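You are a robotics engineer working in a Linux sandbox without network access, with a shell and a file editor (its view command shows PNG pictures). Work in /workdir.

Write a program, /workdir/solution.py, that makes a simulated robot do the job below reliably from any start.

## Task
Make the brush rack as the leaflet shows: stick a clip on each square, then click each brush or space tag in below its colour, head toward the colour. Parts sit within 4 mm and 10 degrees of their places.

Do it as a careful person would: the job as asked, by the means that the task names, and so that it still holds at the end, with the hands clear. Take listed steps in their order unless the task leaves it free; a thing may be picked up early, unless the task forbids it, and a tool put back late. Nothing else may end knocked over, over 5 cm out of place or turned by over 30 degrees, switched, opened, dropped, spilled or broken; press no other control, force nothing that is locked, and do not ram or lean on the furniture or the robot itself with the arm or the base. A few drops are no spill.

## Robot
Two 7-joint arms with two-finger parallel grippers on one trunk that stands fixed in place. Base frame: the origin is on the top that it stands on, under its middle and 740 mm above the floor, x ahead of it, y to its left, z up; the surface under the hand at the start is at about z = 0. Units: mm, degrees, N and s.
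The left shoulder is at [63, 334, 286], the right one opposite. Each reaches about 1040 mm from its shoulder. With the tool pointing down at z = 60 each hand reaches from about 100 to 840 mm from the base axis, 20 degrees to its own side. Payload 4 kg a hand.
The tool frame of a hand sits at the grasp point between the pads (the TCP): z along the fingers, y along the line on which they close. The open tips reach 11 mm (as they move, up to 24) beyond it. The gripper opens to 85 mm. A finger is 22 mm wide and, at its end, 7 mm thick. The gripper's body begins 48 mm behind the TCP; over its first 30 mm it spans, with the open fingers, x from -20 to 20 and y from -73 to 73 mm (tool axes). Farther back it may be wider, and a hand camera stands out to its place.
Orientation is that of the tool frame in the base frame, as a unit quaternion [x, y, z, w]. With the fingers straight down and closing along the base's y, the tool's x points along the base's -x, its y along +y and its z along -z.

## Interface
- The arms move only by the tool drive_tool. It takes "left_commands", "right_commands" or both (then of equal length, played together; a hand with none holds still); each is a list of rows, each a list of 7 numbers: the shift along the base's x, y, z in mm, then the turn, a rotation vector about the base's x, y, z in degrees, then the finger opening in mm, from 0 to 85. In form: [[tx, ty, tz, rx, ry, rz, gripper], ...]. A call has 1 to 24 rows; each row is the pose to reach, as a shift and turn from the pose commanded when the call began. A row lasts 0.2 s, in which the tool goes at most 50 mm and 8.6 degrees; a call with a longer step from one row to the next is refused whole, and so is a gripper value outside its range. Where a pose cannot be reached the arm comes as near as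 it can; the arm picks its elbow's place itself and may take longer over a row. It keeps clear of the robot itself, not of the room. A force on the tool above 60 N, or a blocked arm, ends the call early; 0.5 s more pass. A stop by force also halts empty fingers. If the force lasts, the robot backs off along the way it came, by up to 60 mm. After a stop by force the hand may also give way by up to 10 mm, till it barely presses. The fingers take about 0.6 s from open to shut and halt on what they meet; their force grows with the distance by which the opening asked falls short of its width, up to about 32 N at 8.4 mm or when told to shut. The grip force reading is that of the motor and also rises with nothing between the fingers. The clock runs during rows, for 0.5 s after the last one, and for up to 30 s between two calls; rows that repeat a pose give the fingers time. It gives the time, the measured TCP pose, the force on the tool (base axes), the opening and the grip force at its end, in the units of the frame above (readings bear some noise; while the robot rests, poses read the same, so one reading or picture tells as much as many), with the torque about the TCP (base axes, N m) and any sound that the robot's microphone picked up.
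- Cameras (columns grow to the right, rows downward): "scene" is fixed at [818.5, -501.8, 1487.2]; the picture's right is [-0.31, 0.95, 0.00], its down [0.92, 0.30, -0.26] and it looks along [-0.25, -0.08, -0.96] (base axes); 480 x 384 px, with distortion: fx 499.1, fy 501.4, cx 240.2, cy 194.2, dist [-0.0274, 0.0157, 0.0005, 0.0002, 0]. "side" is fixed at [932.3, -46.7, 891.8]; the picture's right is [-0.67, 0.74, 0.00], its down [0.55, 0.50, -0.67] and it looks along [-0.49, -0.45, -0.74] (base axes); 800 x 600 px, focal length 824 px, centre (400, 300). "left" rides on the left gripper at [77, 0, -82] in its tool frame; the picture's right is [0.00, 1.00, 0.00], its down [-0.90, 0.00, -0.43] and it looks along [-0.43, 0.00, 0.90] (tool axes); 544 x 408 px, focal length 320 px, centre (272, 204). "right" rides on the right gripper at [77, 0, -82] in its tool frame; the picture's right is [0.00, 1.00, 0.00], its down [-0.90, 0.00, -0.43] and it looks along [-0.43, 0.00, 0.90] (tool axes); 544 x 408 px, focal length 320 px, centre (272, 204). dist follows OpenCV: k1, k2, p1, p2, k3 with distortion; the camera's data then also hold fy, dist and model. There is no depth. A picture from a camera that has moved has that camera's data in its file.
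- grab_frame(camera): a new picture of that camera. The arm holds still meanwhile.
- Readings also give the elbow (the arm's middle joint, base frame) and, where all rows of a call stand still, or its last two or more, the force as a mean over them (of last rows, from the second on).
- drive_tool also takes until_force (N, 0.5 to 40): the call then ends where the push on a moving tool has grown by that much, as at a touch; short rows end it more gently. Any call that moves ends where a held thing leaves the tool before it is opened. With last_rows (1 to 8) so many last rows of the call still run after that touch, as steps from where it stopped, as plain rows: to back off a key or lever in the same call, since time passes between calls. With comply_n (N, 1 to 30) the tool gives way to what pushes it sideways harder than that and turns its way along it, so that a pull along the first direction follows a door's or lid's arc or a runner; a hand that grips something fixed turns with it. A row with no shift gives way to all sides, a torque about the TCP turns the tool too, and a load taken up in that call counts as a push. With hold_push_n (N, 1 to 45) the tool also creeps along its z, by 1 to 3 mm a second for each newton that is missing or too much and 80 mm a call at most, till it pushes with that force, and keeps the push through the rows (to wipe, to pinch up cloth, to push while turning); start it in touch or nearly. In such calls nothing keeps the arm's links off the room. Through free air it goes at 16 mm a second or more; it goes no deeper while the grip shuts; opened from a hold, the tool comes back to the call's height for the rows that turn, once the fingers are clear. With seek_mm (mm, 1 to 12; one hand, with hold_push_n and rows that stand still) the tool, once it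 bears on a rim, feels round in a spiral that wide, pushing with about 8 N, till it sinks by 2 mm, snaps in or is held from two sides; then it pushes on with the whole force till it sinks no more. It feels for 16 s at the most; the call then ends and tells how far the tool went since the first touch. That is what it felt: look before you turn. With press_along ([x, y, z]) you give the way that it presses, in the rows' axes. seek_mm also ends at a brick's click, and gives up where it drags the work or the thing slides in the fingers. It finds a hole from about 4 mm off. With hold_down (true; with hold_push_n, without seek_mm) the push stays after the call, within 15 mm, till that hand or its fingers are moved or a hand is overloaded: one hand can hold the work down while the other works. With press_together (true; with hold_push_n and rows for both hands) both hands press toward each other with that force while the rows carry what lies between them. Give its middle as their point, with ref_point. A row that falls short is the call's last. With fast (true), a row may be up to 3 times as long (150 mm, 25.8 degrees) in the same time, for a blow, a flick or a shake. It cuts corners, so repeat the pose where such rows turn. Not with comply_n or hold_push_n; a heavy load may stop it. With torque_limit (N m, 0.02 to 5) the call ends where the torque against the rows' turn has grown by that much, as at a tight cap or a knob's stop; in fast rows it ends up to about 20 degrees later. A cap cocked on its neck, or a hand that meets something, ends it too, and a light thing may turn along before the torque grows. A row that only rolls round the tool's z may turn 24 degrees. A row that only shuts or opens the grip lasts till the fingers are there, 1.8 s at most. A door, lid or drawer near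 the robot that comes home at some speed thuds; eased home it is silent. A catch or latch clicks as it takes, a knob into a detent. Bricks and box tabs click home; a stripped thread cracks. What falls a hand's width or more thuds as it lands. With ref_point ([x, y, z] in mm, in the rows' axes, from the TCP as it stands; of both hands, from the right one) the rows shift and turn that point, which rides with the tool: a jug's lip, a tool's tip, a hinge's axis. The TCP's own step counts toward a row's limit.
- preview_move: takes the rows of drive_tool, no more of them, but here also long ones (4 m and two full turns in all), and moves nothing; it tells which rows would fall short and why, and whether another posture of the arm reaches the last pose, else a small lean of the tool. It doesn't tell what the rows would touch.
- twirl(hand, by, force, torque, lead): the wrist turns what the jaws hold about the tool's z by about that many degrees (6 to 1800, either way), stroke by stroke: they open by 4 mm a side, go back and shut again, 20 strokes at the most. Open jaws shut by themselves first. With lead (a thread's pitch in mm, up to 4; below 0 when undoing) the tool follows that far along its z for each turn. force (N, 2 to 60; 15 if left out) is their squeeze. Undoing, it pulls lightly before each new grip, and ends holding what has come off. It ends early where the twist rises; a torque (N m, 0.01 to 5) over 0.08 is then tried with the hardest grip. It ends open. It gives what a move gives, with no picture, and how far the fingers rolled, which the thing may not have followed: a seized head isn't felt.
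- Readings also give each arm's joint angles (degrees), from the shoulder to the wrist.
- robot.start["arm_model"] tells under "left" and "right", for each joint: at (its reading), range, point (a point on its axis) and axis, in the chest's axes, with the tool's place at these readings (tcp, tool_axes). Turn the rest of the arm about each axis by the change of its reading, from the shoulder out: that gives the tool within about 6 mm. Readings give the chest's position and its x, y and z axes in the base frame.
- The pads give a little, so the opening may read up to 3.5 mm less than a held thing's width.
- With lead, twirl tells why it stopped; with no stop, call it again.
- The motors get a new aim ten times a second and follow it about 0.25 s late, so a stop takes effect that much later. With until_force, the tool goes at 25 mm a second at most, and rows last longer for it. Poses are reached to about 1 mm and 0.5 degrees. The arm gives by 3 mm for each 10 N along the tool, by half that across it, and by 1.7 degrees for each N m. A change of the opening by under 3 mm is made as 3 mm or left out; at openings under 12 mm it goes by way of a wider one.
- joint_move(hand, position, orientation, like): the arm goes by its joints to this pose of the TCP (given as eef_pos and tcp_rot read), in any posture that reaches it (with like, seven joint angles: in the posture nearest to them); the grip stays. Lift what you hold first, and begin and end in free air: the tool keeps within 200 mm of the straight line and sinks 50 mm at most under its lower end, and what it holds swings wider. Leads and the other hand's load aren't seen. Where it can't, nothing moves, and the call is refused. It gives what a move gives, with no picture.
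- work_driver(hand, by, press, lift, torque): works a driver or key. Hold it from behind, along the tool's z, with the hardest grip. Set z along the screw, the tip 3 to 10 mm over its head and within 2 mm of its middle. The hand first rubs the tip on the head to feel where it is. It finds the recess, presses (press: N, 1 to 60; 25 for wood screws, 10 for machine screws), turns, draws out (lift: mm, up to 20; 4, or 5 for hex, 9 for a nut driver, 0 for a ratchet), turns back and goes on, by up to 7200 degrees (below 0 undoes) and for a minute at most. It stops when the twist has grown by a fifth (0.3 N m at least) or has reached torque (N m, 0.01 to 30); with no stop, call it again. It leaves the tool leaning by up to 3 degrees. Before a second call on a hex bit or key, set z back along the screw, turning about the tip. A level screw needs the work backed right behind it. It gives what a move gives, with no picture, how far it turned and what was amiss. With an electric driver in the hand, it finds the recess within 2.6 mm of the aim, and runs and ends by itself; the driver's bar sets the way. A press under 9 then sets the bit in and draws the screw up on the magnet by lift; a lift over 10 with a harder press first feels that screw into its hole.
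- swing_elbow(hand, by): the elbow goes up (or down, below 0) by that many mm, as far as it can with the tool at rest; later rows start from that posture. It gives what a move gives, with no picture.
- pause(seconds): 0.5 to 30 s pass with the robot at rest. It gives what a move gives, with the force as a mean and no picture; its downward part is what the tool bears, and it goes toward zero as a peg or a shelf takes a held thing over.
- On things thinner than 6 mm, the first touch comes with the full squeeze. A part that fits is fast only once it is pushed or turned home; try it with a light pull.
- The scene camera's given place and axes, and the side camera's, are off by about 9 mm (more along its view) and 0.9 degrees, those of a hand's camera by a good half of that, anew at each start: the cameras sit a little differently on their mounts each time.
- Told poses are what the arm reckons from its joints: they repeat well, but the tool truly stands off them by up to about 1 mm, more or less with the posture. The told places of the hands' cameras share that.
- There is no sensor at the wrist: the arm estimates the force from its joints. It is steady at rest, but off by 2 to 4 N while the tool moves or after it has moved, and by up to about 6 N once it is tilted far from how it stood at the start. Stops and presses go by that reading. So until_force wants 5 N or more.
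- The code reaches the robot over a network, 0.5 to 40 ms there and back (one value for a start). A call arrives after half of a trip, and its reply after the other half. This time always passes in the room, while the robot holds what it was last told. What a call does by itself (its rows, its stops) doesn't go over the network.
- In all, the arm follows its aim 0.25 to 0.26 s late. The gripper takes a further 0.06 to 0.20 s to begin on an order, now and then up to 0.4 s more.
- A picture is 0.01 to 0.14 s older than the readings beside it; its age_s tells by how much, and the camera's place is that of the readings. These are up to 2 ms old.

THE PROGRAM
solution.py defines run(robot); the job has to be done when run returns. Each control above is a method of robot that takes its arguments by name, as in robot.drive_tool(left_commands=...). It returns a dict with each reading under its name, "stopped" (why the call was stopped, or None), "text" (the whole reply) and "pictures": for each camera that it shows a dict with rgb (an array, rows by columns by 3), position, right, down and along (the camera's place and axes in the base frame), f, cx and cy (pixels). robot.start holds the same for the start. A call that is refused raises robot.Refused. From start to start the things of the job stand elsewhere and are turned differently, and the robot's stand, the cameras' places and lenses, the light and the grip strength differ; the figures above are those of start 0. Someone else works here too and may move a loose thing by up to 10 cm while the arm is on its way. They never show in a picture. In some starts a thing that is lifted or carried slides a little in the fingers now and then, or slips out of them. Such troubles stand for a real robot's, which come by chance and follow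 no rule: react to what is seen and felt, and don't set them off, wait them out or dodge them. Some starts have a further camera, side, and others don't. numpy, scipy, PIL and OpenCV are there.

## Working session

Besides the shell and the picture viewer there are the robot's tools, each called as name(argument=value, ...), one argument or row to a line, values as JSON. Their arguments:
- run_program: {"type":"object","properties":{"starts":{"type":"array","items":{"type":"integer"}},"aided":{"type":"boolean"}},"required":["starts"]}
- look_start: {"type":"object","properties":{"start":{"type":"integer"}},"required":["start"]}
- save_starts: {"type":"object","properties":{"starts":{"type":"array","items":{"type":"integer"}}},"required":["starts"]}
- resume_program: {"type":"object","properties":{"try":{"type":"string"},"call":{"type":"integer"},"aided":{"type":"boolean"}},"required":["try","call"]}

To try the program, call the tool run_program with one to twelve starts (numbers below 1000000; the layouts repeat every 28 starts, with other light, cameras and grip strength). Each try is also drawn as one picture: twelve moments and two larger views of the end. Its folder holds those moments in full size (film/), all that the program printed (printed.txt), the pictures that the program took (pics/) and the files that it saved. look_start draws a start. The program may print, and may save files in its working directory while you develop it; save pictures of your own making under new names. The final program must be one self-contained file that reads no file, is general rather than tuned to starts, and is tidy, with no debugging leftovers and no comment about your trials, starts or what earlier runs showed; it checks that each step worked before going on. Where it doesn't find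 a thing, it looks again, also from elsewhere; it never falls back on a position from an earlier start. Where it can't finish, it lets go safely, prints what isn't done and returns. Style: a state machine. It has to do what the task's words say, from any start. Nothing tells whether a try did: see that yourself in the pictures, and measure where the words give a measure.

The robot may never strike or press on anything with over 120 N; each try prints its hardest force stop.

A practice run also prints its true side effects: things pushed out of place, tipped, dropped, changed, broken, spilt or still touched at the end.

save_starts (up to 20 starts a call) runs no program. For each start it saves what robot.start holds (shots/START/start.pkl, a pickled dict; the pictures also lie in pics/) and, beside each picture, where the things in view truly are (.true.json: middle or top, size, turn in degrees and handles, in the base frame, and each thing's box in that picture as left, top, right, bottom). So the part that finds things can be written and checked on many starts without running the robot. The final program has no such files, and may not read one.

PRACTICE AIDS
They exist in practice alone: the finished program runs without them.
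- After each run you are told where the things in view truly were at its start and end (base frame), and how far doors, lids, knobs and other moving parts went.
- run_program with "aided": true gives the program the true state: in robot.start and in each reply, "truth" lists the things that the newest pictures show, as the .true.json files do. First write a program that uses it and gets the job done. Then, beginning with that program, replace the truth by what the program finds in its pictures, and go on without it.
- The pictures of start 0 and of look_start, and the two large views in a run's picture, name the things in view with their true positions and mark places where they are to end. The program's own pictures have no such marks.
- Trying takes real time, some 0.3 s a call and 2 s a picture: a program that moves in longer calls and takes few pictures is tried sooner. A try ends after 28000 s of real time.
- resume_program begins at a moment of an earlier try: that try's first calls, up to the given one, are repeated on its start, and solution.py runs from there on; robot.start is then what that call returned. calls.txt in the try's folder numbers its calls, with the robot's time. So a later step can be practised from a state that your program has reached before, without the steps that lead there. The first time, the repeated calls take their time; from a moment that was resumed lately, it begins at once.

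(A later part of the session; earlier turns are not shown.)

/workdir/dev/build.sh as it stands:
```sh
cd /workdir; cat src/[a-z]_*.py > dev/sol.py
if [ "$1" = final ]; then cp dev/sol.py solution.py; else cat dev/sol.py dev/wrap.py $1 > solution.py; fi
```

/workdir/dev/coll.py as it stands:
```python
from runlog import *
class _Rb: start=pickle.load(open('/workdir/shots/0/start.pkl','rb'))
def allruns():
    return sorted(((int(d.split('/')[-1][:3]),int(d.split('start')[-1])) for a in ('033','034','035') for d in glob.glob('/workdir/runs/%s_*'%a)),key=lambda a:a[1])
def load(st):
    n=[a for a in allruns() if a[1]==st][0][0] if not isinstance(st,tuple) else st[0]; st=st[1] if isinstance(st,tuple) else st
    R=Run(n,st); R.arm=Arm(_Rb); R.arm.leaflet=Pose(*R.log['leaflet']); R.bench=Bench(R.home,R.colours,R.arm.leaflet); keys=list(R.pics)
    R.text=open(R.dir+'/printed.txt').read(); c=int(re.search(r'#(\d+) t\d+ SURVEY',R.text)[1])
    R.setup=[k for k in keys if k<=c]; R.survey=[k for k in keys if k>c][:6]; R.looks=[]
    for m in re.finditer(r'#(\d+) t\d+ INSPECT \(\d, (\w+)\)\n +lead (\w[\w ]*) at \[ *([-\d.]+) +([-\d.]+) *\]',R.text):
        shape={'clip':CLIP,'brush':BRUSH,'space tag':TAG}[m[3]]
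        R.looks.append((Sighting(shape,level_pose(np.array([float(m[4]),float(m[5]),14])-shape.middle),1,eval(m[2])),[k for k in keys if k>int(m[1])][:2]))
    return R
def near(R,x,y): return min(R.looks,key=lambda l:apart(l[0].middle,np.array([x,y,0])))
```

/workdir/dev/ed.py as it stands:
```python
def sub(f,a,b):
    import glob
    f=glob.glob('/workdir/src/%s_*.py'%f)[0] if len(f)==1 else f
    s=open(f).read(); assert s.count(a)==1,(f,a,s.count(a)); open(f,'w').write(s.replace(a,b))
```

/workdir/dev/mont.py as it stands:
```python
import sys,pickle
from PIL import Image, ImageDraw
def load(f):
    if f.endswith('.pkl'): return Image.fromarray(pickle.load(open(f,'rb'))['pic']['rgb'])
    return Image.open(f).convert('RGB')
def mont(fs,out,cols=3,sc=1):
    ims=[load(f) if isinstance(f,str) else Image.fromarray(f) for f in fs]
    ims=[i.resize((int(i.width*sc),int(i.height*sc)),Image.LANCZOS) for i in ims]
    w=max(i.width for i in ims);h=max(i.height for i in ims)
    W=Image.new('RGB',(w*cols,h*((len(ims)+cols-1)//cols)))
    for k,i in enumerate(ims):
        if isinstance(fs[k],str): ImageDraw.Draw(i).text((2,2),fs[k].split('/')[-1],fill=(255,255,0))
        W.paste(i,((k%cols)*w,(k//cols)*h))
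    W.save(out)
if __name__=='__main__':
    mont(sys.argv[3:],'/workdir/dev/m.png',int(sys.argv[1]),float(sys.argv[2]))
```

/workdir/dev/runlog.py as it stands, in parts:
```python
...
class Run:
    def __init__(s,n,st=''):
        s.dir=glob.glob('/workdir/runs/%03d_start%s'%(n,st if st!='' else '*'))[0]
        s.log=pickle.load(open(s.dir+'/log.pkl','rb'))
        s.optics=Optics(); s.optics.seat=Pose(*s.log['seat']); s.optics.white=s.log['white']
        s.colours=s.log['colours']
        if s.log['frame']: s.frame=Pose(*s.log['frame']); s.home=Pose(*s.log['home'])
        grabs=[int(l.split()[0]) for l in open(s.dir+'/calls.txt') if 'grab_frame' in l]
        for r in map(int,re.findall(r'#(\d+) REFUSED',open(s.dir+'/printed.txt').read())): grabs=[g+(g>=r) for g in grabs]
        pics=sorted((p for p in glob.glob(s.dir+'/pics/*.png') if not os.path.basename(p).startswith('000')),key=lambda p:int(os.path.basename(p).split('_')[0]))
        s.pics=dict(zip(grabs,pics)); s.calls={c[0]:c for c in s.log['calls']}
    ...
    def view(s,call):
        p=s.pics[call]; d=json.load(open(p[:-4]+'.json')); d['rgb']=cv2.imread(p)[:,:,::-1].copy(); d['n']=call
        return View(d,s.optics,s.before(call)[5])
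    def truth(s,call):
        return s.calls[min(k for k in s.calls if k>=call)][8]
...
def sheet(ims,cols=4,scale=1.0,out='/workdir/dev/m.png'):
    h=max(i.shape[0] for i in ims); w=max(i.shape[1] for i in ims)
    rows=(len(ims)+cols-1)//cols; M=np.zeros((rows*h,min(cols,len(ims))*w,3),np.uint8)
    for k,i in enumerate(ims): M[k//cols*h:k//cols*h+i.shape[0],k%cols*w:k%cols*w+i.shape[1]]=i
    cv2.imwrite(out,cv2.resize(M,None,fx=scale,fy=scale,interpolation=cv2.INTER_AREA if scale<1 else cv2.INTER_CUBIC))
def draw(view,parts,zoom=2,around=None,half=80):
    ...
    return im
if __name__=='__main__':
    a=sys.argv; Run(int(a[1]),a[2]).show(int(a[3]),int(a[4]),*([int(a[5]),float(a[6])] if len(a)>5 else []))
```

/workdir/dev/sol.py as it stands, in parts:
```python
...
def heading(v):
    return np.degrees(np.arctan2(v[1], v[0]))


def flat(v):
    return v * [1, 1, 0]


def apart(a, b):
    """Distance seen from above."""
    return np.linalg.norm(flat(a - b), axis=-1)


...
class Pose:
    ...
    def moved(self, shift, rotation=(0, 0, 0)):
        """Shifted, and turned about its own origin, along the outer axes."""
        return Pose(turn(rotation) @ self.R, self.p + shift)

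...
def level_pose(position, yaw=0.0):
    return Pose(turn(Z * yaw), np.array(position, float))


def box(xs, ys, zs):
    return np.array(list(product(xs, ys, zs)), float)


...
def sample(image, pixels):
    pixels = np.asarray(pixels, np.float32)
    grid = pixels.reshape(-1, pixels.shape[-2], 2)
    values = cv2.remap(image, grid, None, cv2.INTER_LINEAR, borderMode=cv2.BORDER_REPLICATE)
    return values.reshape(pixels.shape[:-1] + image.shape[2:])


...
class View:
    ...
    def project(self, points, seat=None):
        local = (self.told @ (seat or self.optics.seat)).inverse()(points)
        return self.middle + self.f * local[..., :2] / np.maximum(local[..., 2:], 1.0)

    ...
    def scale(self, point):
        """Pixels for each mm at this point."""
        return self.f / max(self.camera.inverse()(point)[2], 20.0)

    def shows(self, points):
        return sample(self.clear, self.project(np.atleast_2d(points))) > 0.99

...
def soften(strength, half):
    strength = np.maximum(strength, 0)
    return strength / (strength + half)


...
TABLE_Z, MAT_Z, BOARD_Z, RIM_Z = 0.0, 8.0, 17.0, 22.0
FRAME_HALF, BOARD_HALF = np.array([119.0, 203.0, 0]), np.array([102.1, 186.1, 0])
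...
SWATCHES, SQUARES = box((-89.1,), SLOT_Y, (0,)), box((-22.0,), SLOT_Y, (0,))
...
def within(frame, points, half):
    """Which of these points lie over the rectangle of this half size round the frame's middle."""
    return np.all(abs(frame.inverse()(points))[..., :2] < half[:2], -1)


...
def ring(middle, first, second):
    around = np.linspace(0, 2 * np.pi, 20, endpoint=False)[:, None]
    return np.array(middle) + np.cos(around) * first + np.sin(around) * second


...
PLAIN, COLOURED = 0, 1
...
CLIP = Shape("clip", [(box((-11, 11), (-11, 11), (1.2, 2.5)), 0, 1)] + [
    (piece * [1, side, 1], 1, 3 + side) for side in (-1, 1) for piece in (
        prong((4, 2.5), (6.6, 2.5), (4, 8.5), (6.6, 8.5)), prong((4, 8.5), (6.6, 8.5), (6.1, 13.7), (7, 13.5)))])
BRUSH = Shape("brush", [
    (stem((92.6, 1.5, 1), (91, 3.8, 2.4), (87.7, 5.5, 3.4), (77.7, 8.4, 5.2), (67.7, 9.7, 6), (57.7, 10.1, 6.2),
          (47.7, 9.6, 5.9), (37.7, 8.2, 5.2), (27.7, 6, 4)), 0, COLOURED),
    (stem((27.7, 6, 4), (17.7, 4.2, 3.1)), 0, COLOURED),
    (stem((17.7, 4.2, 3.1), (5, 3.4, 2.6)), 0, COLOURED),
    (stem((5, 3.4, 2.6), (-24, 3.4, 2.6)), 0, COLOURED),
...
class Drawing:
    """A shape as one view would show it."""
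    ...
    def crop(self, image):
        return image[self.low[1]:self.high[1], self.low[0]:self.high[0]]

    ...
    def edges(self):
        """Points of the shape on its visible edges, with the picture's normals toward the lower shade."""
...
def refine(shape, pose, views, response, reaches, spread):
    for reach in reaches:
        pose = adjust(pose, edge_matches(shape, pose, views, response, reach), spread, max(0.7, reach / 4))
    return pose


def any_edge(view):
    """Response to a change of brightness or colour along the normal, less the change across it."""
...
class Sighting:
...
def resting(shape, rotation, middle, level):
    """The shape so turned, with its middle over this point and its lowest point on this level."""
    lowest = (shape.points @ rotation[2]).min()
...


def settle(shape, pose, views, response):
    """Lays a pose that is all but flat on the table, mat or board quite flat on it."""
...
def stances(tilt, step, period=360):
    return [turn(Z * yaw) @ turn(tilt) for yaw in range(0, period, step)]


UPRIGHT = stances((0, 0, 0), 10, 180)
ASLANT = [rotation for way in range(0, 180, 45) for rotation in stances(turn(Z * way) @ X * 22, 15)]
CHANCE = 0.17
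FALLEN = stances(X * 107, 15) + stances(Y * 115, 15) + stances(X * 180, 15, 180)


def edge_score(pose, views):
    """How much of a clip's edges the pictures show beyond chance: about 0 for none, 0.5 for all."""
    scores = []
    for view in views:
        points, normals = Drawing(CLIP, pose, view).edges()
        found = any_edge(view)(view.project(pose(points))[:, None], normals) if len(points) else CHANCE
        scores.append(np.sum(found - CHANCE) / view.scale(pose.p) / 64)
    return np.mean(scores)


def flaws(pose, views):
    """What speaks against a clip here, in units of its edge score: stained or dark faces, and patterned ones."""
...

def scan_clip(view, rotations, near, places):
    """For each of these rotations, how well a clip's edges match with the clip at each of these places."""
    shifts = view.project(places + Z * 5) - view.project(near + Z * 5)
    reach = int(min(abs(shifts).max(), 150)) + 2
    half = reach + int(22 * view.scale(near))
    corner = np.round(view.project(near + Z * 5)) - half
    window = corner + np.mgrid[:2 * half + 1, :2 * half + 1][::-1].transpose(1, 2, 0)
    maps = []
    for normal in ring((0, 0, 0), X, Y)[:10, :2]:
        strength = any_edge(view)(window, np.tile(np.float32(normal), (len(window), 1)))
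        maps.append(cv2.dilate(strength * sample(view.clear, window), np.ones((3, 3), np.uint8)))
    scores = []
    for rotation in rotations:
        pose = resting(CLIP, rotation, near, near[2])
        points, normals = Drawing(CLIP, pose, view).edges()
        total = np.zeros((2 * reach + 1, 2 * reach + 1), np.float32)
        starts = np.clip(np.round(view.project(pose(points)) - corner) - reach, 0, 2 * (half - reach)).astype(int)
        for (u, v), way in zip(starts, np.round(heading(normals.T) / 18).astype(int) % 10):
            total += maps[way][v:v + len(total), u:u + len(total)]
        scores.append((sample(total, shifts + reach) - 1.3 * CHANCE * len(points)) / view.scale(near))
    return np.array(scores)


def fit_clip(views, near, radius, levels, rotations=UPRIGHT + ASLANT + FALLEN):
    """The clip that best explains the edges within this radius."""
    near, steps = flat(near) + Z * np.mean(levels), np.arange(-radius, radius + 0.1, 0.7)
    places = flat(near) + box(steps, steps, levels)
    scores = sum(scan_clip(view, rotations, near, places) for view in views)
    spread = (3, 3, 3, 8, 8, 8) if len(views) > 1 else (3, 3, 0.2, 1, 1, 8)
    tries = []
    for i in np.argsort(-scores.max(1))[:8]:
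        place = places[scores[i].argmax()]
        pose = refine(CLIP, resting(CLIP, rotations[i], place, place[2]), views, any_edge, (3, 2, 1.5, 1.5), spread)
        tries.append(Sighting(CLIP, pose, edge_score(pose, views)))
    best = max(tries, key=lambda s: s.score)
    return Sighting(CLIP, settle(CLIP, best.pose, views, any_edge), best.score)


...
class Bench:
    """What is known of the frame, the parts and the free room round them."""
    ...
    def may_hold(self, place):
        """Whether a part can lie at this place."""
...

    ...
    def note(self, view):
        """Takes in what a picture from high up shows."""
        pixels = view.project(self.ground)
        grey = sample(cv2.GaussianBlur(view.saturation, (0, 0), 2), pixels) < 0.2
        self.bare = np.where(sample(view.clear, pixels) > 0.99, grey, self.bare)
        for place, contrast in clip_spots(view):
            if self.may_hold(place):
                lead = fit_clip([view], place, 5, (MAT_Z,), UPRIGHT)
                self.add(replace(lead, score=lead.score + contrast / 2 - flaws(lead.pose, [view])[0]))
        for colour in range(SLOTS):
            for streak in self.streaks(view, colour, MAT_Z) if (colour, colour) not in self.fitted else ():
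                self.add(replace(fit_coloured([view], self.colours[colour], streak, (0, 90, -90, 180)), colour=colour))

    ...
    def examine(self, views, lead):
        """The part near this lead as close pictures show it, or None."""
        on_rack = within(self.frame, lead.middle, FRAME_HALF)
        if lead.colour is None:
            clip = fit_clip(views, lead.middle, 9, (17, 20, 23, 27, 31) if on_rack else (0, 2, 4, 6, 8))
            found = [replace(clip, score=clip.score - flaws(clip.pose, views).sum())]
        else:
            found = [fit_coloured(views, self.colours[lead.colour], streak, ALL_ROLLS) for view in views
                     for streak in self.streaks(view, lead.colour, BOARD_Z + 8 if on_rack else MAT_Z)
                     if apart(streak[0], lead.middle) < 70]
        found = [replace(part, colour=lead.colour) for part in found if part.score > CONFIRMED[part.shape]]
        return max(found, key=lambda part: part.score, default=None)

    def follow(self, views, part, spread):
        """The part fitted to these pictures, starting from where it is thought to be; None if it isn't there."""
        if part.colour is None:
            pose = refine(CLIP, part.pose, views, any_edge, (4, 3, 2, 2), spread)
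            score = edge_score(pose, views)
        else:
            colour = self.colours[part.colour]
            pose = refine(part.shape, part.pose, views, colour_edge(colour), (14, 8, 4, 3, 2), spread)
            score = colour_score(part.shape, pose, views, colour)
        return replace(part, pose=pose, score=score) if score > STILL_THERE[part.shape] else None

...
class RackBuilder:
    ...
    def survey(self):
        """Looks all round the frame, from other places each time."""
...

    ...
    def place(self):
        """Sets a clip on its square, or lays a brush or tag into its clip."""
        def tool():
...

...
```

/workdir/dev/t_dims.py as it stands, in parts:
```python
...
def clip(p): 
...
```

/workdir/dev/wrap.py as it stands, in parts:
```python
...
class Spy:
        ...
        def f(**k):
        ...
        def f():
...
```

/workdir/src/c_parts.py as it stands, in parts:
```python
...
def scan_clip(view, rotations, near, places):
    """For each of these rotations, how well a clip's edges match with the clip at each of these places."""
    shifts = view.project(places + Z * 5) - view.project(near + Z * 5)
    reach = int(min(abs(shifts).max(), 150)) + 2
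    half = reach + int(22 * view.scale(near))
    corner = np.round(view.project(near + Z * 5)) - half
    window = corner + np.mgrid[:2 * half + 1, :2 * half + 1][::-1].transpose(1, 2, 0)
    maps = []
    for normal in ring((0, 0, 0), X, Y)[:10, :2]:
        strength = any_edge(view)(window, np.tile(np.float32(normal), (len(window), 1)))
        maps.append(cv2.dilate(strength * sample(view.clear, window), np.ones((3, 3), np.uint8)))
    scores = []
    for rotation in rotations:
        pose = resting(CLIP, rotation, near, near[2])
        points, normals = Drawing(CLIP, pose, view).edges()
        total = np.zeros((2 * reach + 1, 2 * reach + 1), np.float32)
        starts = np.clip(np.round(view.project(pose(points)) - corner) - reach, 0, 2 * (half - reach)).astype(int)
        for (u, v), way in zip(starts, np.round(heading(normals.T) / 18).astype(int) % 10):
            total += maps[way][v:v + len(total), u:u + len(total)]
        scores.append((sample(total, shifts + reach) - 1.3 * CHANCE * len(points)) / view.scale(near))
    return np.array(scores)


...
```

```bash
cd /workdir/dev; cat > t17.py <<'E'
from runlog import *
from multiprocessing import Pool
def drops():
    out=[]
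    for d in sorted(glob.glob('/workdir/runs/039_*')):
        for m in re.finditer(r'DROP (\[.*?\]) (\[.*?\]) (\[.*?\]) (\d+)',open(d+'/printed.txt').read()):
            out.append((int(d.split('start')[-1]),eval(m[1]),np.array(eval(m[2])),np.array(eval(m[3])),int(m[4])))
    return out
def job(a):
    st,ks,where,c,tilt=a; R=Run(39,st); V=[R.view(k) for k in ks[2:]]
    on=within(R.home,c,FRAME_HALF); clip=fit_clip(V,c+[3,-2,0],9,(17,20,23,27,31) if on else (0,2,4,6,8))
    im=np.hstack([draw(v,p,2,c,34) for v in V for p in ([],[(CLIP,clip.pose)])])
    cv2.putText(im,'%d: %d/%.0f s%.2f fl%s err %.1f  roll %.0f'%(st,tilt,clip.pose.tilt,clip.score,flaws(clip.pose,V),np.linalg.norm(clip.middle-c),apart(where,c)),(2,130),0,0.5,(0,0,255),1)
    return im
if __name__=='__main__':
    D=drops(); print(sorted(d[4] for d in D)); print(np.sort([apart(d[2],d[3]) for d in D]).round())
    sheet(Pool(2).map(job,[d for d in D if d[4]>40]),3,0.9)
E
OMP_NUM_THREADS=1 python t17.py
```

```text
[0, 0, 0, 0, 0, 0, 0, 0, 0, 0, 0, 0, 0, 0, 0, 0, 0, 0, 0, 0, 0, 0, 0, 0, 0, 0, 14, 23, 109, 109, 109, 109, 109, 109, 109, 109, 109, 109, 119, 119, 119, 119, 119, 119, 119, 119, 180, 180]
[ 2.  3.  3.  4.  4.  5.  6.  8.  8.  9. 14. 16. 16. 18. 19. 22. 25. 26. 26. 28. 30. 31. 32. 35. 35. 37. 38. 39. 40. 43. 45. 50. 51. 52. 52. 52. 52. 55. 56. 59. 63. 63. 68. 69. 75. 80. 85. 90.]
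```

View /workdir/dev/m.png

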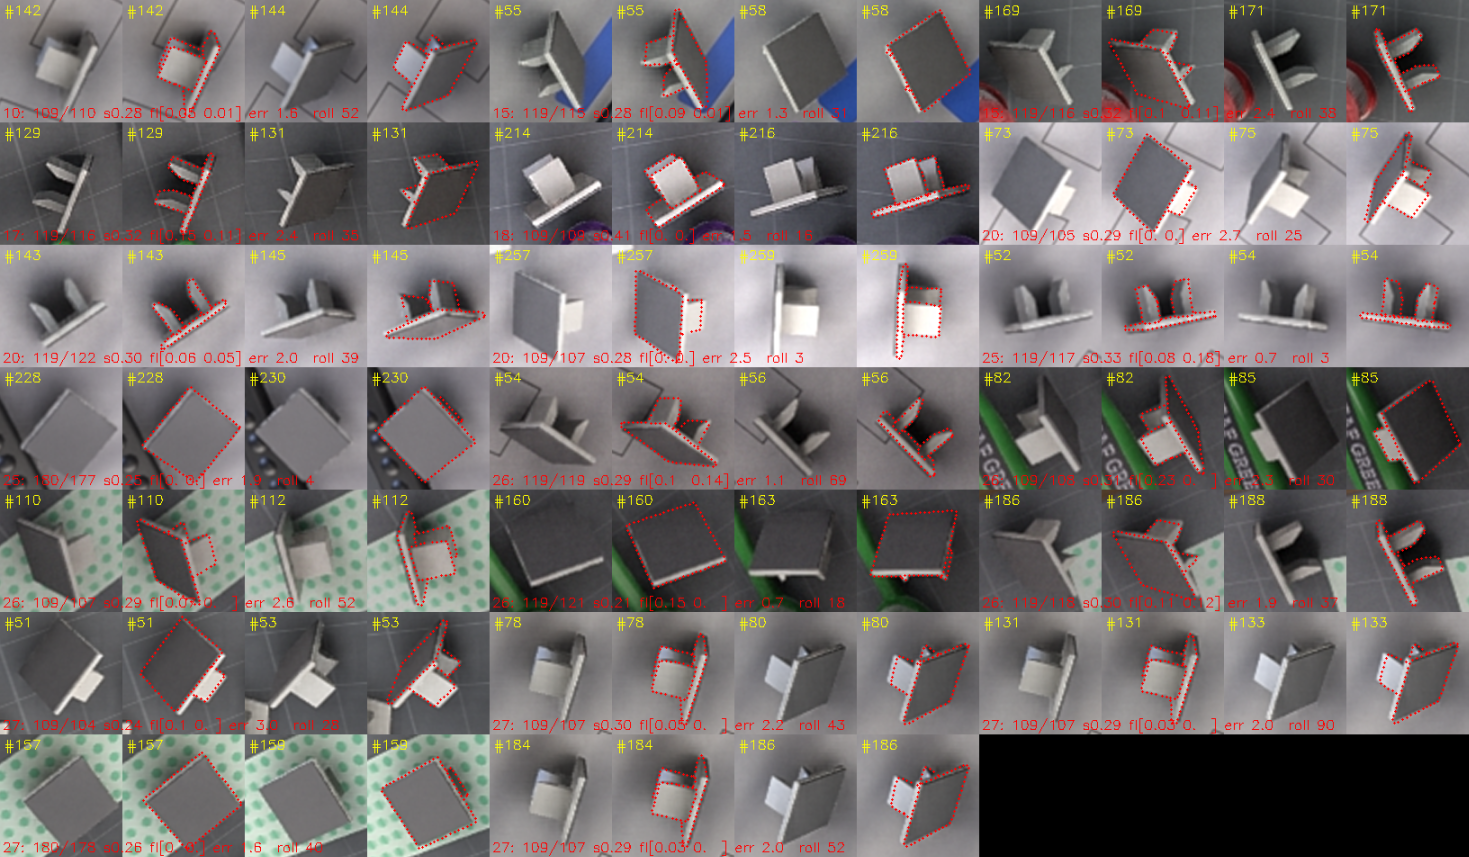

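```bash
cd /workdir/dev; cat > t18.py <<'E'
from coll import *
from multiprocessing import Pool
from t17 import drops
def pairs():
    P=[(39,d[0],d[1][2:],d[3]) for d in drops()]
    rng=np.random.default_rng(0)
    for a in allruns():
        R=load(a)
        for i in rng.permutation(len(R.looks))[:4]: P.append((*a,R.looks[i][1],R.looks[i][0].middle))
    return P
def job(a):
    n,st,ks,c=a; R=Run(n,st); V=[R.view(k) for k in ks]; T=[t for t in R.truth(ks[0]-1) if 'clip' in t['name']]; C=np.array([t['centre'] for t in T]); out=[]
    b=Bench(R.home,R.colours,Pose(*R.log['leaflet']))
    for at in c+box((-55,0,55),(-55,0,55),(0,)):
        if not all(v.shows(at+box((-25,25),(-25,25),(0,))).all() for v in V) or not b.may_hold(at): continue
        on=within(R.home,at,FRAME_HALF); clip=fit_clip(V,at,22,(17,20,23) if on else (0,4,8))
        d=apart(C,clip.middle); out.append((n,st,ks,clip.pose.R,clip.pose.p,d.min(),T[d.argmin()]['tilt']))
    return out
if __name__=='__main__':
    cv2.setNumThreads(1); import time; t=time.time()
    D=sum(Pool(2).map(job,pairs(),2),[]); pickle.dump(D,open('fits.pkl','wb')); print(len(D),sum(d[5]<3.5 for d in D),sum(d[5]>15 for d in D),time.time()-t)
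E
OMP_NUM_THREADS=1 timeout 570 python t18.py
```

```text
856 134 717 243.17496967315674
```

```bash
cd /workdir/dev; cat > t19.py <<'E'
from runlog import *
from multiprocessing import Pool
from itertools import groupby
D=pickle.load(open('fits.pkl','rb'))
names='sum flaw0 flaw1 mean chance ridge orient stain l20 l50 l90 n facegrad facestd minview'.split()
def feats(pose,V):
    rows=[]
    for v in V:
        d=Drawing(CLIP,pose,v); pts,nr=d.edges()
        if not len(pts): rows.append([0]*11); continue
        px=v.project(pose(pts))[:,None]; e=any_edge(v)
        on=e(px+nr[:,None]*np.array([-.5,0,.5])[:,None],nr).max(1)
        ch=e(px+ring((0,0,0),X*5,Y*5)[:,:2],nr).mean()
        side=e(px+nr[:,None]*np.array([-3,3])[:,None],nr).mean(1)
        xx,xy,yy=np.moveaxis(sample(v.structure,px),-1,0); u,w=nr[:,None,0],nr[:,None,1]; al=xx*u*u+2*xy*u*w+yy*w*w
        ori=np.mean((al/(xx+yy+1e-5))**8)
        cov=d.shading!=PLAIN; faces=cov&(ndimage.morphological_gradient(d.shading,5)==0); faces=faces if faces.any() else cov
        L=np.exp(d.crop(v.light)[cov])
        rows.append([on.mean(),ch,np.mean(on-side),ori,d.crop(v.saturation)[faces].mean(),*np.percentile(L,(20,50,90)),len(pts)/v.scale(pose.p),np.median(soften(np.sqrt(d.crop(v.structure)[faces]@(1,0,1)),0.04)),d.crop(v.light)[faces].std()])
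    return [edge_score(pose,V),*flaws(pose,V),*np.mean(rows,0),min(r[3] for r in rows)]
def job(g):
    R=Run(*g[0][:2]); V=[R.view(k) for k in g[0][2]]
    return [feats(Pose(d[3],d[4]),V) for d in g]
if __name__=='__main__':
    F=np.array(sum(Pool(2).map(job,[list(g) for _,g in groupby(D,lambda d:d[:3])]),[])); np.save('F.npy',F)
    d=np.array([x[5] for x in D]); t=np.array([x[6] for x in D])
    for i,n in enumerate(names): print('%8s'%n,'up',np.percentile(F[(d<3.5)&(t<40),i],(0,5,50,95,100)),'fallen',np.percentile(F[(d<3.5)&(t>40),i],(0,50,100)),'false',np.percentile(F[d>15,i],(5,50,95,99,100)))
E
OMP_NUM_THREADS=1 python t19.py
```

```text
     sum up [0.21 0.3  0.46 0.51 0.57] fallen [0.2  0.29 0.4 ] false [0.03 0.17 0.31 0.36 0.4 ]
   flaw0 up [0.   0.   0.   0.02 0.04] fallen [0.   0.05 0.23] false [0.   0.24 0.69 0.97 1.1 ]
   flaw1 up [0.   0.   0.   0.03 0.05] fallen [0.   0.   0.18] false [0.   0.12 0.3  0.32 0.34]
    mean up [0.46 0.56 0.7  0.76 0.78] fallen [0.57 0.66 0.77] false [0.24 0.4  0.56 0.61 0.65]
  chance up [0.19 0.22 0.26 0.3  0.31] fallen [0.22 0.28 0.35] false [0.11 0.26 0.41 0.44 0.47]
   ridge up [0.22 0.35 0.48 0.56 0.57] fallen [0.27 0.38 0.51] false [0.08 0.14 0.22 0.27 0.3 ]
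  orient up [0.35 0.43 0.64 0.7  0.79] fallen [0.44 0.6  0.71] false [0.19 0.36 0.51 0.59 0.67]
   stain up [0.03 0.03 0.04 0.05 0.05] fallen [0.01 0.03 0.05] false [0.01 0.13 0.38 0.54 0.61]
     l20 up [101.7  114.43 139.83 174.28 198.45] fallen [ 54.7  102.78 136.99] false [ 51.58  94.61 193.57 229.24 253.4 ]
     l50 up [132.3  142.58 174.75 215.03 228.52] fallen [ 77.17 115.54 180.76] false [ 69.65 112.54 216.77 252.09 264.55]
     l90 up [155.72 167.94 209.39 255.8  265.39] fallen [ 93.44 183.79 253.24] false [ 99.47 143.11 229.75 258.2  266.46]
       n up [47.58 55.86 58.29 62.24 62.75] fallen [35.47 42.42 46.42] false [35.87 54.61 61.73 63.49 66.58]
facegrad up [0.3  0.34 0.39 0.45 0.48] fallen [0.13 0.32 0.66] false [0.17 0.58 0.8  0.82 0.84]
 facestd up [0.09 0.12 0.17 0.25 0.29] fallen [0.01 0.22 0.37] false [0.02 0.19 0.37 0.46 0.52]
 minview up [0.3  0.39 0.61 0.69 0.77] fallen [0.41 0.56 0.64] false [0.14 0.3  0.49 0.54 0.63]
```

```bash
cd /workdir/dev; cat > t20.py <<'E'
from t19 import *
F=np.load('F.npy'); f=dict(zip(names,F.T)); d=np.array([x[5] for x in D]); t=np.array([x[6] for x in D])
stain=2*np.maximum(f['stain']-0.08,0)
for name,s in [('old',f['sum']-f['flaw0']-f['flaw1']),('ridge*sqrt n',f['ridge']*np.sqrt(f['n']/58)-stain),('mean-chance',f['mean']-f['chance']-stain),('ridge-stain',f['ridge']-stain)]:
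    print(name,'true',np.sort(s[d<3.5])[:8],'false',np.sort(s[d>15])[::-1][:10])
ims=[]
for idx in ([i for i in np.argsort(s) if d[i]<3.5][:6],[i for i in np.argsort(-s) if d[i]>15][:6],[i for i in np.argsort(-s) if 3.5<=d[i]<=15][:6]):
    for i in idx:
        R=Run(*D[i][:2]); V=[R.view(k) for k in D[i][2]]; p=Pose(*D[i][3:5])
        im=np.hstack([draw(v,q,2,p(CLIP.middle),34) for v in V for q in ([],[(CLIP,p)])]); cv2.putText(im,'%.2f d%.0f tilt %.0f/%d'%(s[i],d[i],p.tilt,t[i]),(2,130),0,0.5,(0,0,255),1); ims.append(im)
sheet(ims,3,0.8)
E
python t20.py
```

```text
old true [0.04 0.05 0.05 0.07 0.07 0.08 0.09 0.14] false [0.26 0.23 0.22 0.22 0.21 0.21 0.2  0.2  0.19 0.19]
ridge*sqrt n true [0.21 0.22 0.26 0.27 0.28 0.28 0.29 0.29] false [0.26 0.24 0.23 0.23 0.23 0.23 0.22 0.22 0.22 0.22]
mean-chance true [0.23 0.27 0.29 0.3  0.3  0.31 0.31 0.31] false [0.35 0.3  0.29 0.28 0.28 0.26 0.25 0.24 0.24 0.24]
ridge-stain true [0.22 0.27 0.29 0.31 0.32 0.32 0.33 0.33] false [0.3  0.27 0.26 0.26 0.25 0.25 0.25 0.25 0.24 0.24]
```

View /workdir/dev/m.png

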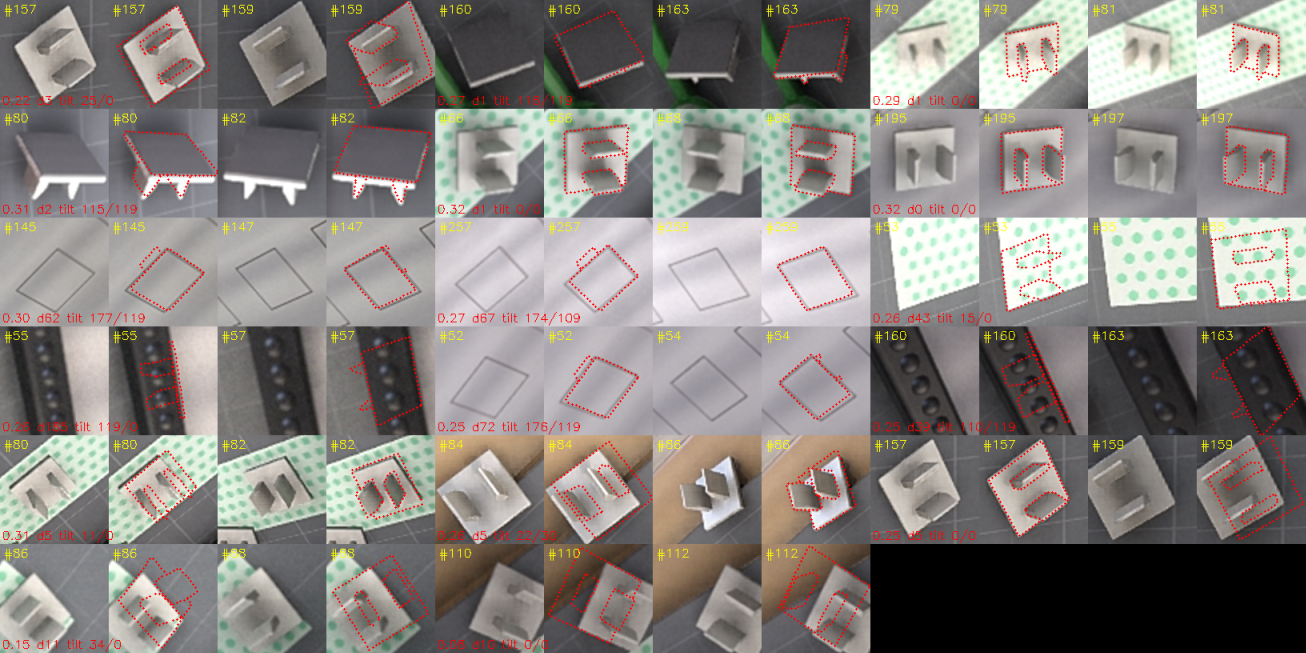

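```bash
cd /workdir/dev; cp -r ../src src_before_ridge; python - <<'E'
from ed import sub
import glob,re
f=glob.glob('/workdir/src/c_*.py')[0]; s=open(f).read()
a=s.index('def edge_score('); b=s.index('def scan_clip(')
s=s[:a]+'''def edge_total(pose, views):
    """The length of edge that a clip in this pose explains beyond chance."""
    total = 0
    for view in views:
        points, normals = Drawing(CLIP, pose, view).edges()
        if len(points):
            total += np.sum(any_edge(view)(view.project(pose(points))[:, None], normals) - CHANCE) / view.scale(pose.p)
    return total


def clip_score(pose, views):
    """How sharply the pictures show a clip's edges and how free of colour it is: about 0.5 at best."""
    def score(view):
        drawing = Drawing(CLIP, pose, view)
        points, normals = drawing.edges()
        covered = drawing.shading != PLAIN
        if not len(points) or not covered.any():
            return 0
        across = normals[:, None] * np.array([-3, -0.5, 0, 0.5, 3])[:, None]
        strength = any_edge(view)(view.project(pose(points))[:, None] + across, normals)
        stain = 2 * max(drawing.crop(view.saturation)[covered].mean() - 0.08, 0)
        return strength[:, 1:-1].max(1).mean() - strength[:, [0, -1]].mean() - stain
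    return np.mean([score(view) for view in views])


'''+s[b:]
open(f,'w').write(s)
sub('c','''        pose = refine(CLIP, resting(CLIP, rotations[i], place, place[2]), views, any_edge, (3, 2, 1.5, 1.5), spread)
        tries.append(Sighting(CLIP, pose, edge_score(pose, views)))
    best = max(tries, key=lambda s: s.score)
    return Sighting(CLIP, settle(CLIP, best.pose, views, any_edge), best.score)
''','''        pose = resting(CLIP, rotations[i], place, place[2])
        tries.append(refine(CLIP, pose, views, any_edge, (3, 2, 1.5, 1.5), spread))
    best = max(tries, key=lambda pose: edge_total(pose, views))
    return Sighting(CLIP, settle(CLIP, best, views, any_edge), clip_score(best, views))
''')
sub('c','''CHANCE = 0.17
FALLEN = stances(X * 107, 15) + stances(Y * 115, 15) + stances(X * 180, 15, 180)
''','''FALLEN = stances(X * 107, 15) + stances(Y * 117, 15) + stances(X * 180, 15, 180)
CHANCE = 0.17  # the response where there is no edge
''')
sub('e','score=lead.score + contrast / 2 - flaws(lead.pose, [view])[0]','score=lead.score + contrast / 2')
sub('e','''            clip = fit_clip(views, lead.middle, 9, (17, 20, 23, 27, 31) if on_rack else (0, 2, 4, 6, 8))
            found = [replace(clip, score=clip.score - flaws(clip.pose, views).sum())]
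''','''            found = [fit_clip(views, lead.middle, 12, (17, 20, 23, 27, 31) if on_rack else (0, 2, 4, 6, 8))]
''')
sub('e','score = edge_score(pose, views)','score = clip_score(pose, views)')
E
sh build.sh; cat > t21.py <<'E'
from coll import *
from multiprocessing import Pool
def job(a):
    R=load(a); b=R.bench; b.fitted={(c,c):Sighting(BRUSH,level_pose((900,0,0)),1,c) for c in range(8)}
    for k in R.survey: b.note(R.view(k))
    T=np.array([t['centre'] for t in R.truth(R.survey[0]) if 'clip' in t['name']])
    return [max([l.score for l in b.leads if apart(t,l.middle)<10],default=0) for t in T],[l.score for l in b.leads if apart(T,l.middle).min()>=10]
def job2(a):
    R=Run(*a); txt=open(R.dir+'/printed.txt').read(); t=[];e=[];h=[];g=[]
    for m in re.finditer(r'FASTEN \((\d), None\)\n +#(\d+) verify \[',txt):
        v=R.view(int(m[2])); s=int(m[1]); t.append(fit_clip([v],R.frame(SQUARES[s]),6,(BOARD_Z,),UPRIGHT).score)
        if s<7: e.append(fit_clip([v],R.frame(SQUARES[s+1]),6,(BOARD_Z,),UPRIGHT).score)
    b=Bench(R.home,R.colours,Pose(*R.log['leaflet']))
    for m in re.finditer(r'-> clip at \[ *([-\d.]+) +([-\d.]+) *\] head (-?\d+) tilt 0 z ([\d.]+).*\n#(\d+) t\d+ GRASP',txt):
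        v=R.view(min(k for k in R.pics if k>int(m[5]))); p=Sighting(CLIP,level_pose((float(m[1]),float(m[2]),float(m[4])),int(m[3])),1)
        for out,pose in ((h,p.pose),(g,p.pose.moved(v.tool.R@X*30))): out.append(clip_score(refine(CLIP,pose,[v],any_edge,(4,3,2,2),(3,3,0,0,0,3)),[v]))
    return t,e,h,g
if __name__=='__main__':
    cv2.setNumThreads(1); o=Pool(2).map(job,allruns(),1); t=np.sort(sum([x[0] for x in o],[])); f=np.sort(sum([x[1] for x in o],[]))[::-1]
    print('far true',len(t),t[:24],np.median(t),'\nfalse',len(f),f[:30],[(x,(f>x).sum()) for x in (.15,.2,.25,.3)])
    A=[(int(d.split('/')[-1][:3]),int(d.split('start')[-1])) for a in ('036','037') for d in glob.glob('/workdir/runs/%s_*'%a)]
    o=Pool(2).map(job2,A,1)
    for i,n in enumerate(['verify','empty','hover','hover off']): print(n,np.percentile(sum([x[i] for x in o],[]),(0,2,10,50,90,98,100)))
E
OMP_NUM_THREADS=1 python t21.py
```

```text
far true 208 [0.18 0.29 0.32 0.35 0.36 0.36 0.36 0.37 0.37 0.38 0.38 0.39 0.4  0.4  0.41 0.41 0.41 0.41 0.41 0.42 0.42 0.42 0.42 0.42] 0.5773366475853206 
false 295 [0.47 0.37 0.32 0.31 0.31 0.3  0.3  0.29 0.29 0.29 0.29 0.28 0.28 0.27 0.27 0.27 0.27 0.27 0.26 0.26 0.26 0.26 0.25 0.25 0.25 0.25 0.25 0.25 0.25 0.25] [(0.15, np.int64(201)), (0.2, np.int64(73)), (0.25, np.int64(25)), (0.3, np.int64(7))]
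verify [0.29 0.34 0.36 0.41 0.45 0.5  0.5 ]
empty [-0.05 -0.04  0.    0.05  0.46  0.58  0.64]
hover [0.32 0.36 0.43 0.53 0.58 0.6  0.61]
hover off [-0.8  -0.39 -0.35  0.04  0.07  0.11  0.15]
```

```bash
cd /workdir/dev; cat > t22.py <<'E'
from runlog import *
ims=[]
for a in [(36,4),(37,0),(37,3)]:
    R=Run(*a); txt=open(R.dir+'/printed.txt').read()
    for m in re.finditer(r'FASTEN \((\d), None\)\n +#(\d+) verify \[',txt):
        v=R.view(int(m[2])); s=int(m[1])
        if s<7:
            c=fit_clip([v],R.frame(SQUARES[s+1]),6,(BOARD_Z,),UPRIGHT)
            if c.score>0.2: ims.append(draw(v,[(CLIP,c.pose)],1)); print(a,s,c.score,len(Drawing(CLIP,c.pose,v).edges()[0]))
sheet(ims[:2],2)
E
python t22.py
```

```text
(36, 4) 0 0.4667973738691611 7
(36, 4) 1 0.5153025148158183 8
(36, 4) 3 0.21533915325604377 10
(36, 4) 5 0.4914679432518879 7
(36, 4) 6 0.5008952967441991 5
```

View /workdir/dev/m.png

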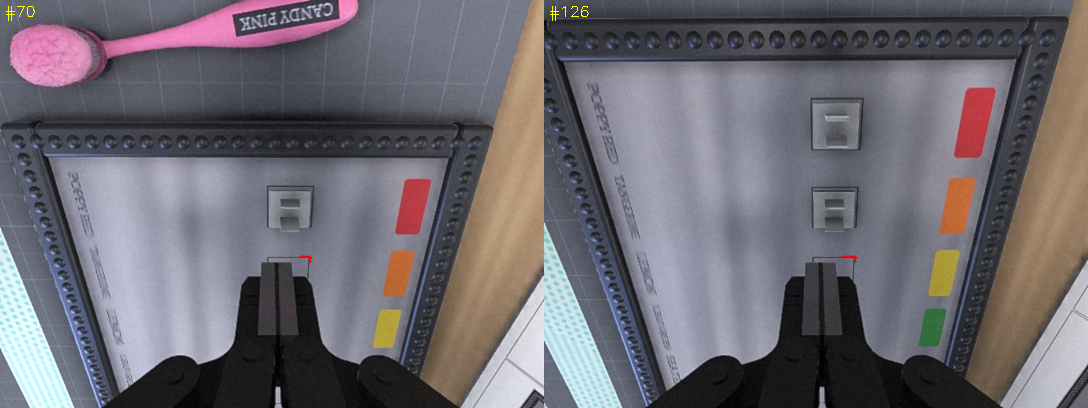

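```bash
cd /workdir/dev; python - <<'E'
from ed import sub
sub('c','''        stain = 2 * max(drawing.crop(view.saturation)[covered].mean() - 0.08, 0)
        return strength[:, 1:-1].max(1).mean() - strength[:, [0, -1]].mean() - stain
''','''        in_sight = min(len(points) / view.scale(pose.p) / 32, 1)
        stain = 2 * max(drawing.crop(view.saturation)[covered].mean() - 0.08, 0)
        return in_sight * (strength[:, 1:-1].max(1).mean() - strength[:, [0, -1]].mean()) - stain
''')
sub('e','LIKELY = {CLIP: 0.22,','LIKELY = {CLIP: 0.28,')
sub('e','CLEAR = {CLIP: 0.33,','CLEAR = {CLIP: 0.36,')
sub('e','CONFIRMED = {CLIP: 0.19,','CONFIRMED = {CLIP: 0.26,')
sub('e','STILL_THERE = {CLIP: 0.17,','STILL_THERE = {CLIP: 0.18,')
E
sh build.sh; cat > t23.py <<'E'
from runlog import *
from multiprocessing import Pool
from t17 import drops
import time
def comb(b,V,c,half,step=50):
    out=[]
    for at in c+box(np.arange(-half,half+1,step),np.arange(-half,half+1,step),(0,)):
        if b.may_hold(at) and all(v.shows(at).all() for v in V):
            out.append(fit_clip(V,at,step/2+1,(BOARD_Z,) if within(b.frame,at,FRAME_HALF) else (MAT_Z,),UPRIGHT+FALLEN))
    return out
def job(a):
    st,ks,where,c,tilt=a; R=Run(39,st); b=Bench(R.home,R.colours,Pose(*R.log['leaflet'])); C=np.array([t['centre'] for t in R.truth(ks[0]) if 'clip' in t['name']]); s='%d %3d %s'%(st,tilt,'rack' if within(R.home,c,FRAME_HALF) else 'mat ')
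    for k in ks[:2]:
        v=R.view(k); t=time.time(); L=comb(b,[v],flat(where)+Z*MAT_Z,100)
        s+=' | %s true %.2f false %s'%('vis' if v.shows(c).all() else 'HID',max([l.score for l in L if apart(l.middle,c)<10],default=0),np.sort([l.score for l in L if apart(l.middle,C).min()>14])[::-1][:3])
    e=[fit_clip([v],q,6,(BOARD_Z,),UPRIGHT).score for v in map(R.view,ks[2:]) for q in R.home(SQUARES) if v.shows(q+box((-20,20),(-20,20),(0,))).all() and apart(q,C).min()>35]
    print(s,'%.0fs'%(time.time()-t),'empty %.2f'%max(e,default=0),flush=True)
if __name__=='__main__':
    cv2.setNumThreads(1); Pool(2).map(job,[d for d in drops() if d[4]>40],1)
E
OMP_NUM_THREADS=1 python t23.py
```

```text
10 109 rack | vis true 0.47 false [0.35 0.33 0.28] | vis true 0.46 false [0.39 0.36 0.36] 4s empty 0.21
15 119 rack | vis true 0.49 false [0.46 0.4  0.38] | vis true 0.49 false [0.46 0.46 0.45] 3s empty 0.24
15 119 mat  | vis true 0.36 false [0.42 0.38 0.25] | vis true 0.47 false [0.22 0.21 0.21] 3s empty 0.00
17 119 mat  | vis true 0.40 false [0.43 0.41 0.4 ] | vis true 0.00 false [0.39 0.38 0.38] 3s empty 0.19
18 109 mat  | vis true 0.00 false [0.39 0.39 0.26] | vis true 0.27 false [0.21 0.2  0.19] 3s empty 0.00
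20 109 rack | vis true 0.52 false [0.38 0.35 0.35] | vis true 0.30 false [0.41 0.41 0.4 ] 3s empty 0.21
20 119 rack | vis true 0.41 false [0.46 0.44 0.32] | vis true 0.37 false [0.33 0.29 0.23] 3s empty 0.14
20 109 rack | vis true 0.53 false [0.4  0.38 0.37] | vis true 0.40 false [0.42 0.39 0.38] 3s empty 0.18
25 119 rack | vis true 0.37 false [0.36 0.36 0.33] | vis true 0.39 false [0.42 0.41 0.38] 4s empty 0.22
25 180 rack | vis true 0.00 false [0.4  0.38 0.23] | vis true 0.00 false [0.38 0.36 0.24] 4s empty 0.18
26 119 rack | vis true 0.46 false [0.42 0.36 0.35] | vis true 0.41 false [0.45 0.44 0.44] 3s empty 0.25
26 109 mat  | vis true 0.47 false [0.39 0.37 0.37] | vis true 0.47 false [0.43 0.39 0.19] 3s empty 0.18
26 109 mat  | vis true 0.00 false [0.29 0.24 0.23] | vis true 0.00 false [0.28 0.22 0.22] 3s empty 0.11
26 119 mat  | vis true 0.00 false [0.39 0.32 0.29] | vis true 0.34 false [0.44 0.43 0.42] 3s empty 0.22
26 119 mat  | vis true 0.35 false [0.32 0.32 0.29] | vis true 0.34 false [0.25 0.22 0.21] 3s empty 0.00
27 109 mat  | vis true 0.35 false [0.34 0.23 0.23] | vis true 0.34 false [0.22 0.19 0.19] 3s empty 0.10
27 109 rack | vis true 0.44 false [0.4  0.27 0.24] | vis true 0.38 false [0.49 0.42 0.37] 4s empty 0.24
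27 109 rack | vis true 0.30 false [0.47 0.39 0.38] | vis true 0.32 false [0.43 0.29 0.26] 4s empty 0.24
27 180 mat  | vis true 0.00 false [0.35 0.29 0.26] | vis true 0.00 false [0.27 0.23 0.22] 3s empty 0.14
27 109 rack | vis true 0.51 false [0.43 0.38 0.33] | vis true 0.47 false [0.46 0.41 0.37] 4s empty 0.25
```

```bash
cd /workdir/dev; cat > t24.py <<'E'
from coll import *
from multiprocessing import Pool
from t17 import drops
import time
def cases():
    P=[(39,d[0],d[1][2:],d[3]+[4,-3,0]) for d in drops()]
    for a in allruns():
        P+=[(*a,ks,l.middle) for l,ks in load(a).looks if l.colour is None]
    return P
def job(a):
    n,st,ks,c=a; R=Run(n,st); V=[R.view(k) for k in ks]; T=[t for t in R.truth(ks[0]-1) if 'clip' in t['name']]; C=np.array([t['centre'] for t in T])
    on=within(R.home,c,FRAME_HALF); clip=fit_clip(V,c,12,(17,20,23,27,31) if on else (0,2,4,6,8)); t=T[apart(C,c).argmin()]
    yaw=(heading(clip.pose.R@X)-t['yaw'])%180-90 if t['tilt']<10 else 0
    return n,st,ks[0],apart(C,c).min(),np.linalg.norm(clip.middle-t['centre']),t['tilt'],clip.pose.tilt,yaw,clip.score
if __name__=='__main__':
    cv2.setNumThreads(1); r=np.array(Pool(2).map(job,cases(),2)); true=r[r[:,3]<12]
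    bad=true[(true[:,4]>3.6)|(abs(true[:,5]-true[:,6])>8)|(abs(true[:,7])>4)]
    print(len(true),'bad\n',bad,'\nscores',np.sort(true[:,8])[:10],'false',np.sort(r[r[:,3]>25][:,8])[::-1][:6])
E
OMP_NUM_THREADS=1 python t24.py; cp ../src/c_parts.py c_keep.py; python - <<'E'
from ed import sub
import glob
f=glob.glob('/workdir/src/c_*.py')[0]; s=open(f).read()
a=s.index('def edge_total('); b=s.index('def scan_clip(')
s=s[:a]+'''def sharpness(view, pixels, normals):
    """By how much more of an edge there is at these pixels than just beside them."""
    strength = [any_edge(view)(pixels + step * normals[:, None], normals) for step in (-3, 3, -0.6, 0, 0.6)]
    return np.max(strength[2:], 0) - np.mean(strength[:2], 0)


def clip_score(pose, views, length=32):
    """How sharply the pictures show at least this length of a clip's edges, less any colour on it: 0.5 at best."""
    def score(view):
        drawing = Drawing(CLIP, pose, view)
        points, normals = drawing.edges()
        covered = drawing.shading != PLAIN
        if not len(points) or not covered.any():
            return 0
        total = sharpness(view, view.project(pose(points))[:, None], normals).sum()
        stain = 2 * max(drawing.crop(view.saturation)[covered].mean() - 0.08, 0)
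        return total / max(len(points), length * view.scale(pose.p)) - stain
    return np.mean([score(view) for view in views])


'''+s[b:]
open(f,'w').write(s)
sub('c','CHANCE = 0.17  # the response where there is no edge\n','')
sub('c','edge_total(pose, views))','clip_score(pose, views, 60))')
sub('c','strength = any_edge(view)(window, np.tile','strength = sharpness(view, window, np.tile')
sub('c','1.3 * CHANCE * len(points)','0.15 * len(points)')
E
sh build.sh; OMP_NUM_THREADS=1 python t24.py; OMP_NUM_THREADS=1 python t23.py
```

```text
254 bad
 [[34.    0.   99.    0.42  1.29  0.    8.44  0.29  0.41]
 [35.   27.   96.    1.33  1.73  0.    8.02 -1.56  0.46]] 
scores [0.32 0.33 0.33 0.34 0.34 0.35 0.35 0.35 0.35 0.35] false [0.24 0.21 0.2  0.2  0.19 0.19]
254 bad
 [] 
scores [0.33 0.34 0.34 0.34 0.34 0.35 0.35 0.35 0.36 0.36] false [0.23 0.22 0.22 0.22 0.21 0.21]
10 109 rack | vis true 0.47 false [0.37 0.36 0.33] | vis true 0.38 false [0.41 0.41 0.36] 4s empty 0.22
15 119 rack | vis true 0.50 false [0.46 0.42 0.42] | vis true 0.49 false [0.49 0.45 0.45] 4s empty 0.25
15 119 mat  | vis true 0.36 false [0.44 0.41 0.39] | vis true 0.48 false [0.28 0.22 0.21] 3s empty 0.00
17 119 mat  | vis true 0.41 false [0.41 0.4  0.4 ] | vis true 0.44 false [0.42 0.4  0.38] 3s empty 0.19
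18 109 mat  | vis true 0.40 false [0.4  0.38 0.37] | vis true 0.35 false [0.23 0.23 0.21] 3s empty 0.00
20 109 rack | vis true 0.53 false [0.4  0.37 0.36] | vis true 0.31 false [0.41 0.41 0.4 ] 4s empty 0.22
20 119 rack | vis true 0.41 false [0.42 0.42 0.38] | vis true 0.37 false [0.39 0.3  0.24] 3s empty 0.15
20 109 rack | vis true 0.53 false [0.44 0.42 0.41] | vis true 0.40 false [0.42 0.39 0.38] 4s empty 0.19
25 119 rack | vis true 0.37 false [0.41 0.4  0.39] | vis true 0.34 false [0.42 0.4  0.39] 4s empty 0.23
25 180 rack | vis true 0.00 false [0.45 0.39 0.38] | vis true 0.46 false [0.32 0.32 0.26] 3s empty 0.18
26 119 rack | vis true 0.46 false [0.44 0.42 0.42] | vis true 0.43 false [0.45 0.45 0.44] 3s empty 0.25
26 109 mat  | vis true 0.47 false [0.4  0.4  0.39] | vis true 0.50 false [0.43 0.42 0.21] 3s empty 0.18
26 109 mat  | vis true 0.00 false [0.22 0.22 0.22] | vis true 0.00 false [0.23 0.23 0.23] 3s empty 0.12
26 119 mat  | vis true 0.00 false [0.42 0.39 0.38] | vis true 0.34 false [0.45 0.44 0.43] 3s empty 0.25
26 119 mat  | vis true 0.19 false [0.31 0.31 0.29] | vis true 0.35 false [0.26 0.24 0.22] 3s empty 0.00
27 109 mat  | vis true 0.36 false [0.35 0.33 0.24] | vis true 0.36 false [0.21 0.2  0.19] 3s empty 0.12
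27 109 rack | vis true 0.45 false [0.44 0.42 0.41] | vis true 0.39 false [0.49 0.41 0.39] 3s empty 0.25
27 109 rack | vis true 0.31 false [0.47 0.4  0.39] | vis true 0.32 false [0.43 0.34 0.27] 4s empty 0.24
27 180 mat  | vis true 0.57 false [0.39 0.34 0.27] | vis true 0.00 false [0.34 0.29 0.26] 3s empty 0.15
27 109 rack | vis true 0.51 false [0.42 0.38 0.37] | vis true 0.48 false [0.47 0.46 0.36] 3s empty 0.26
```

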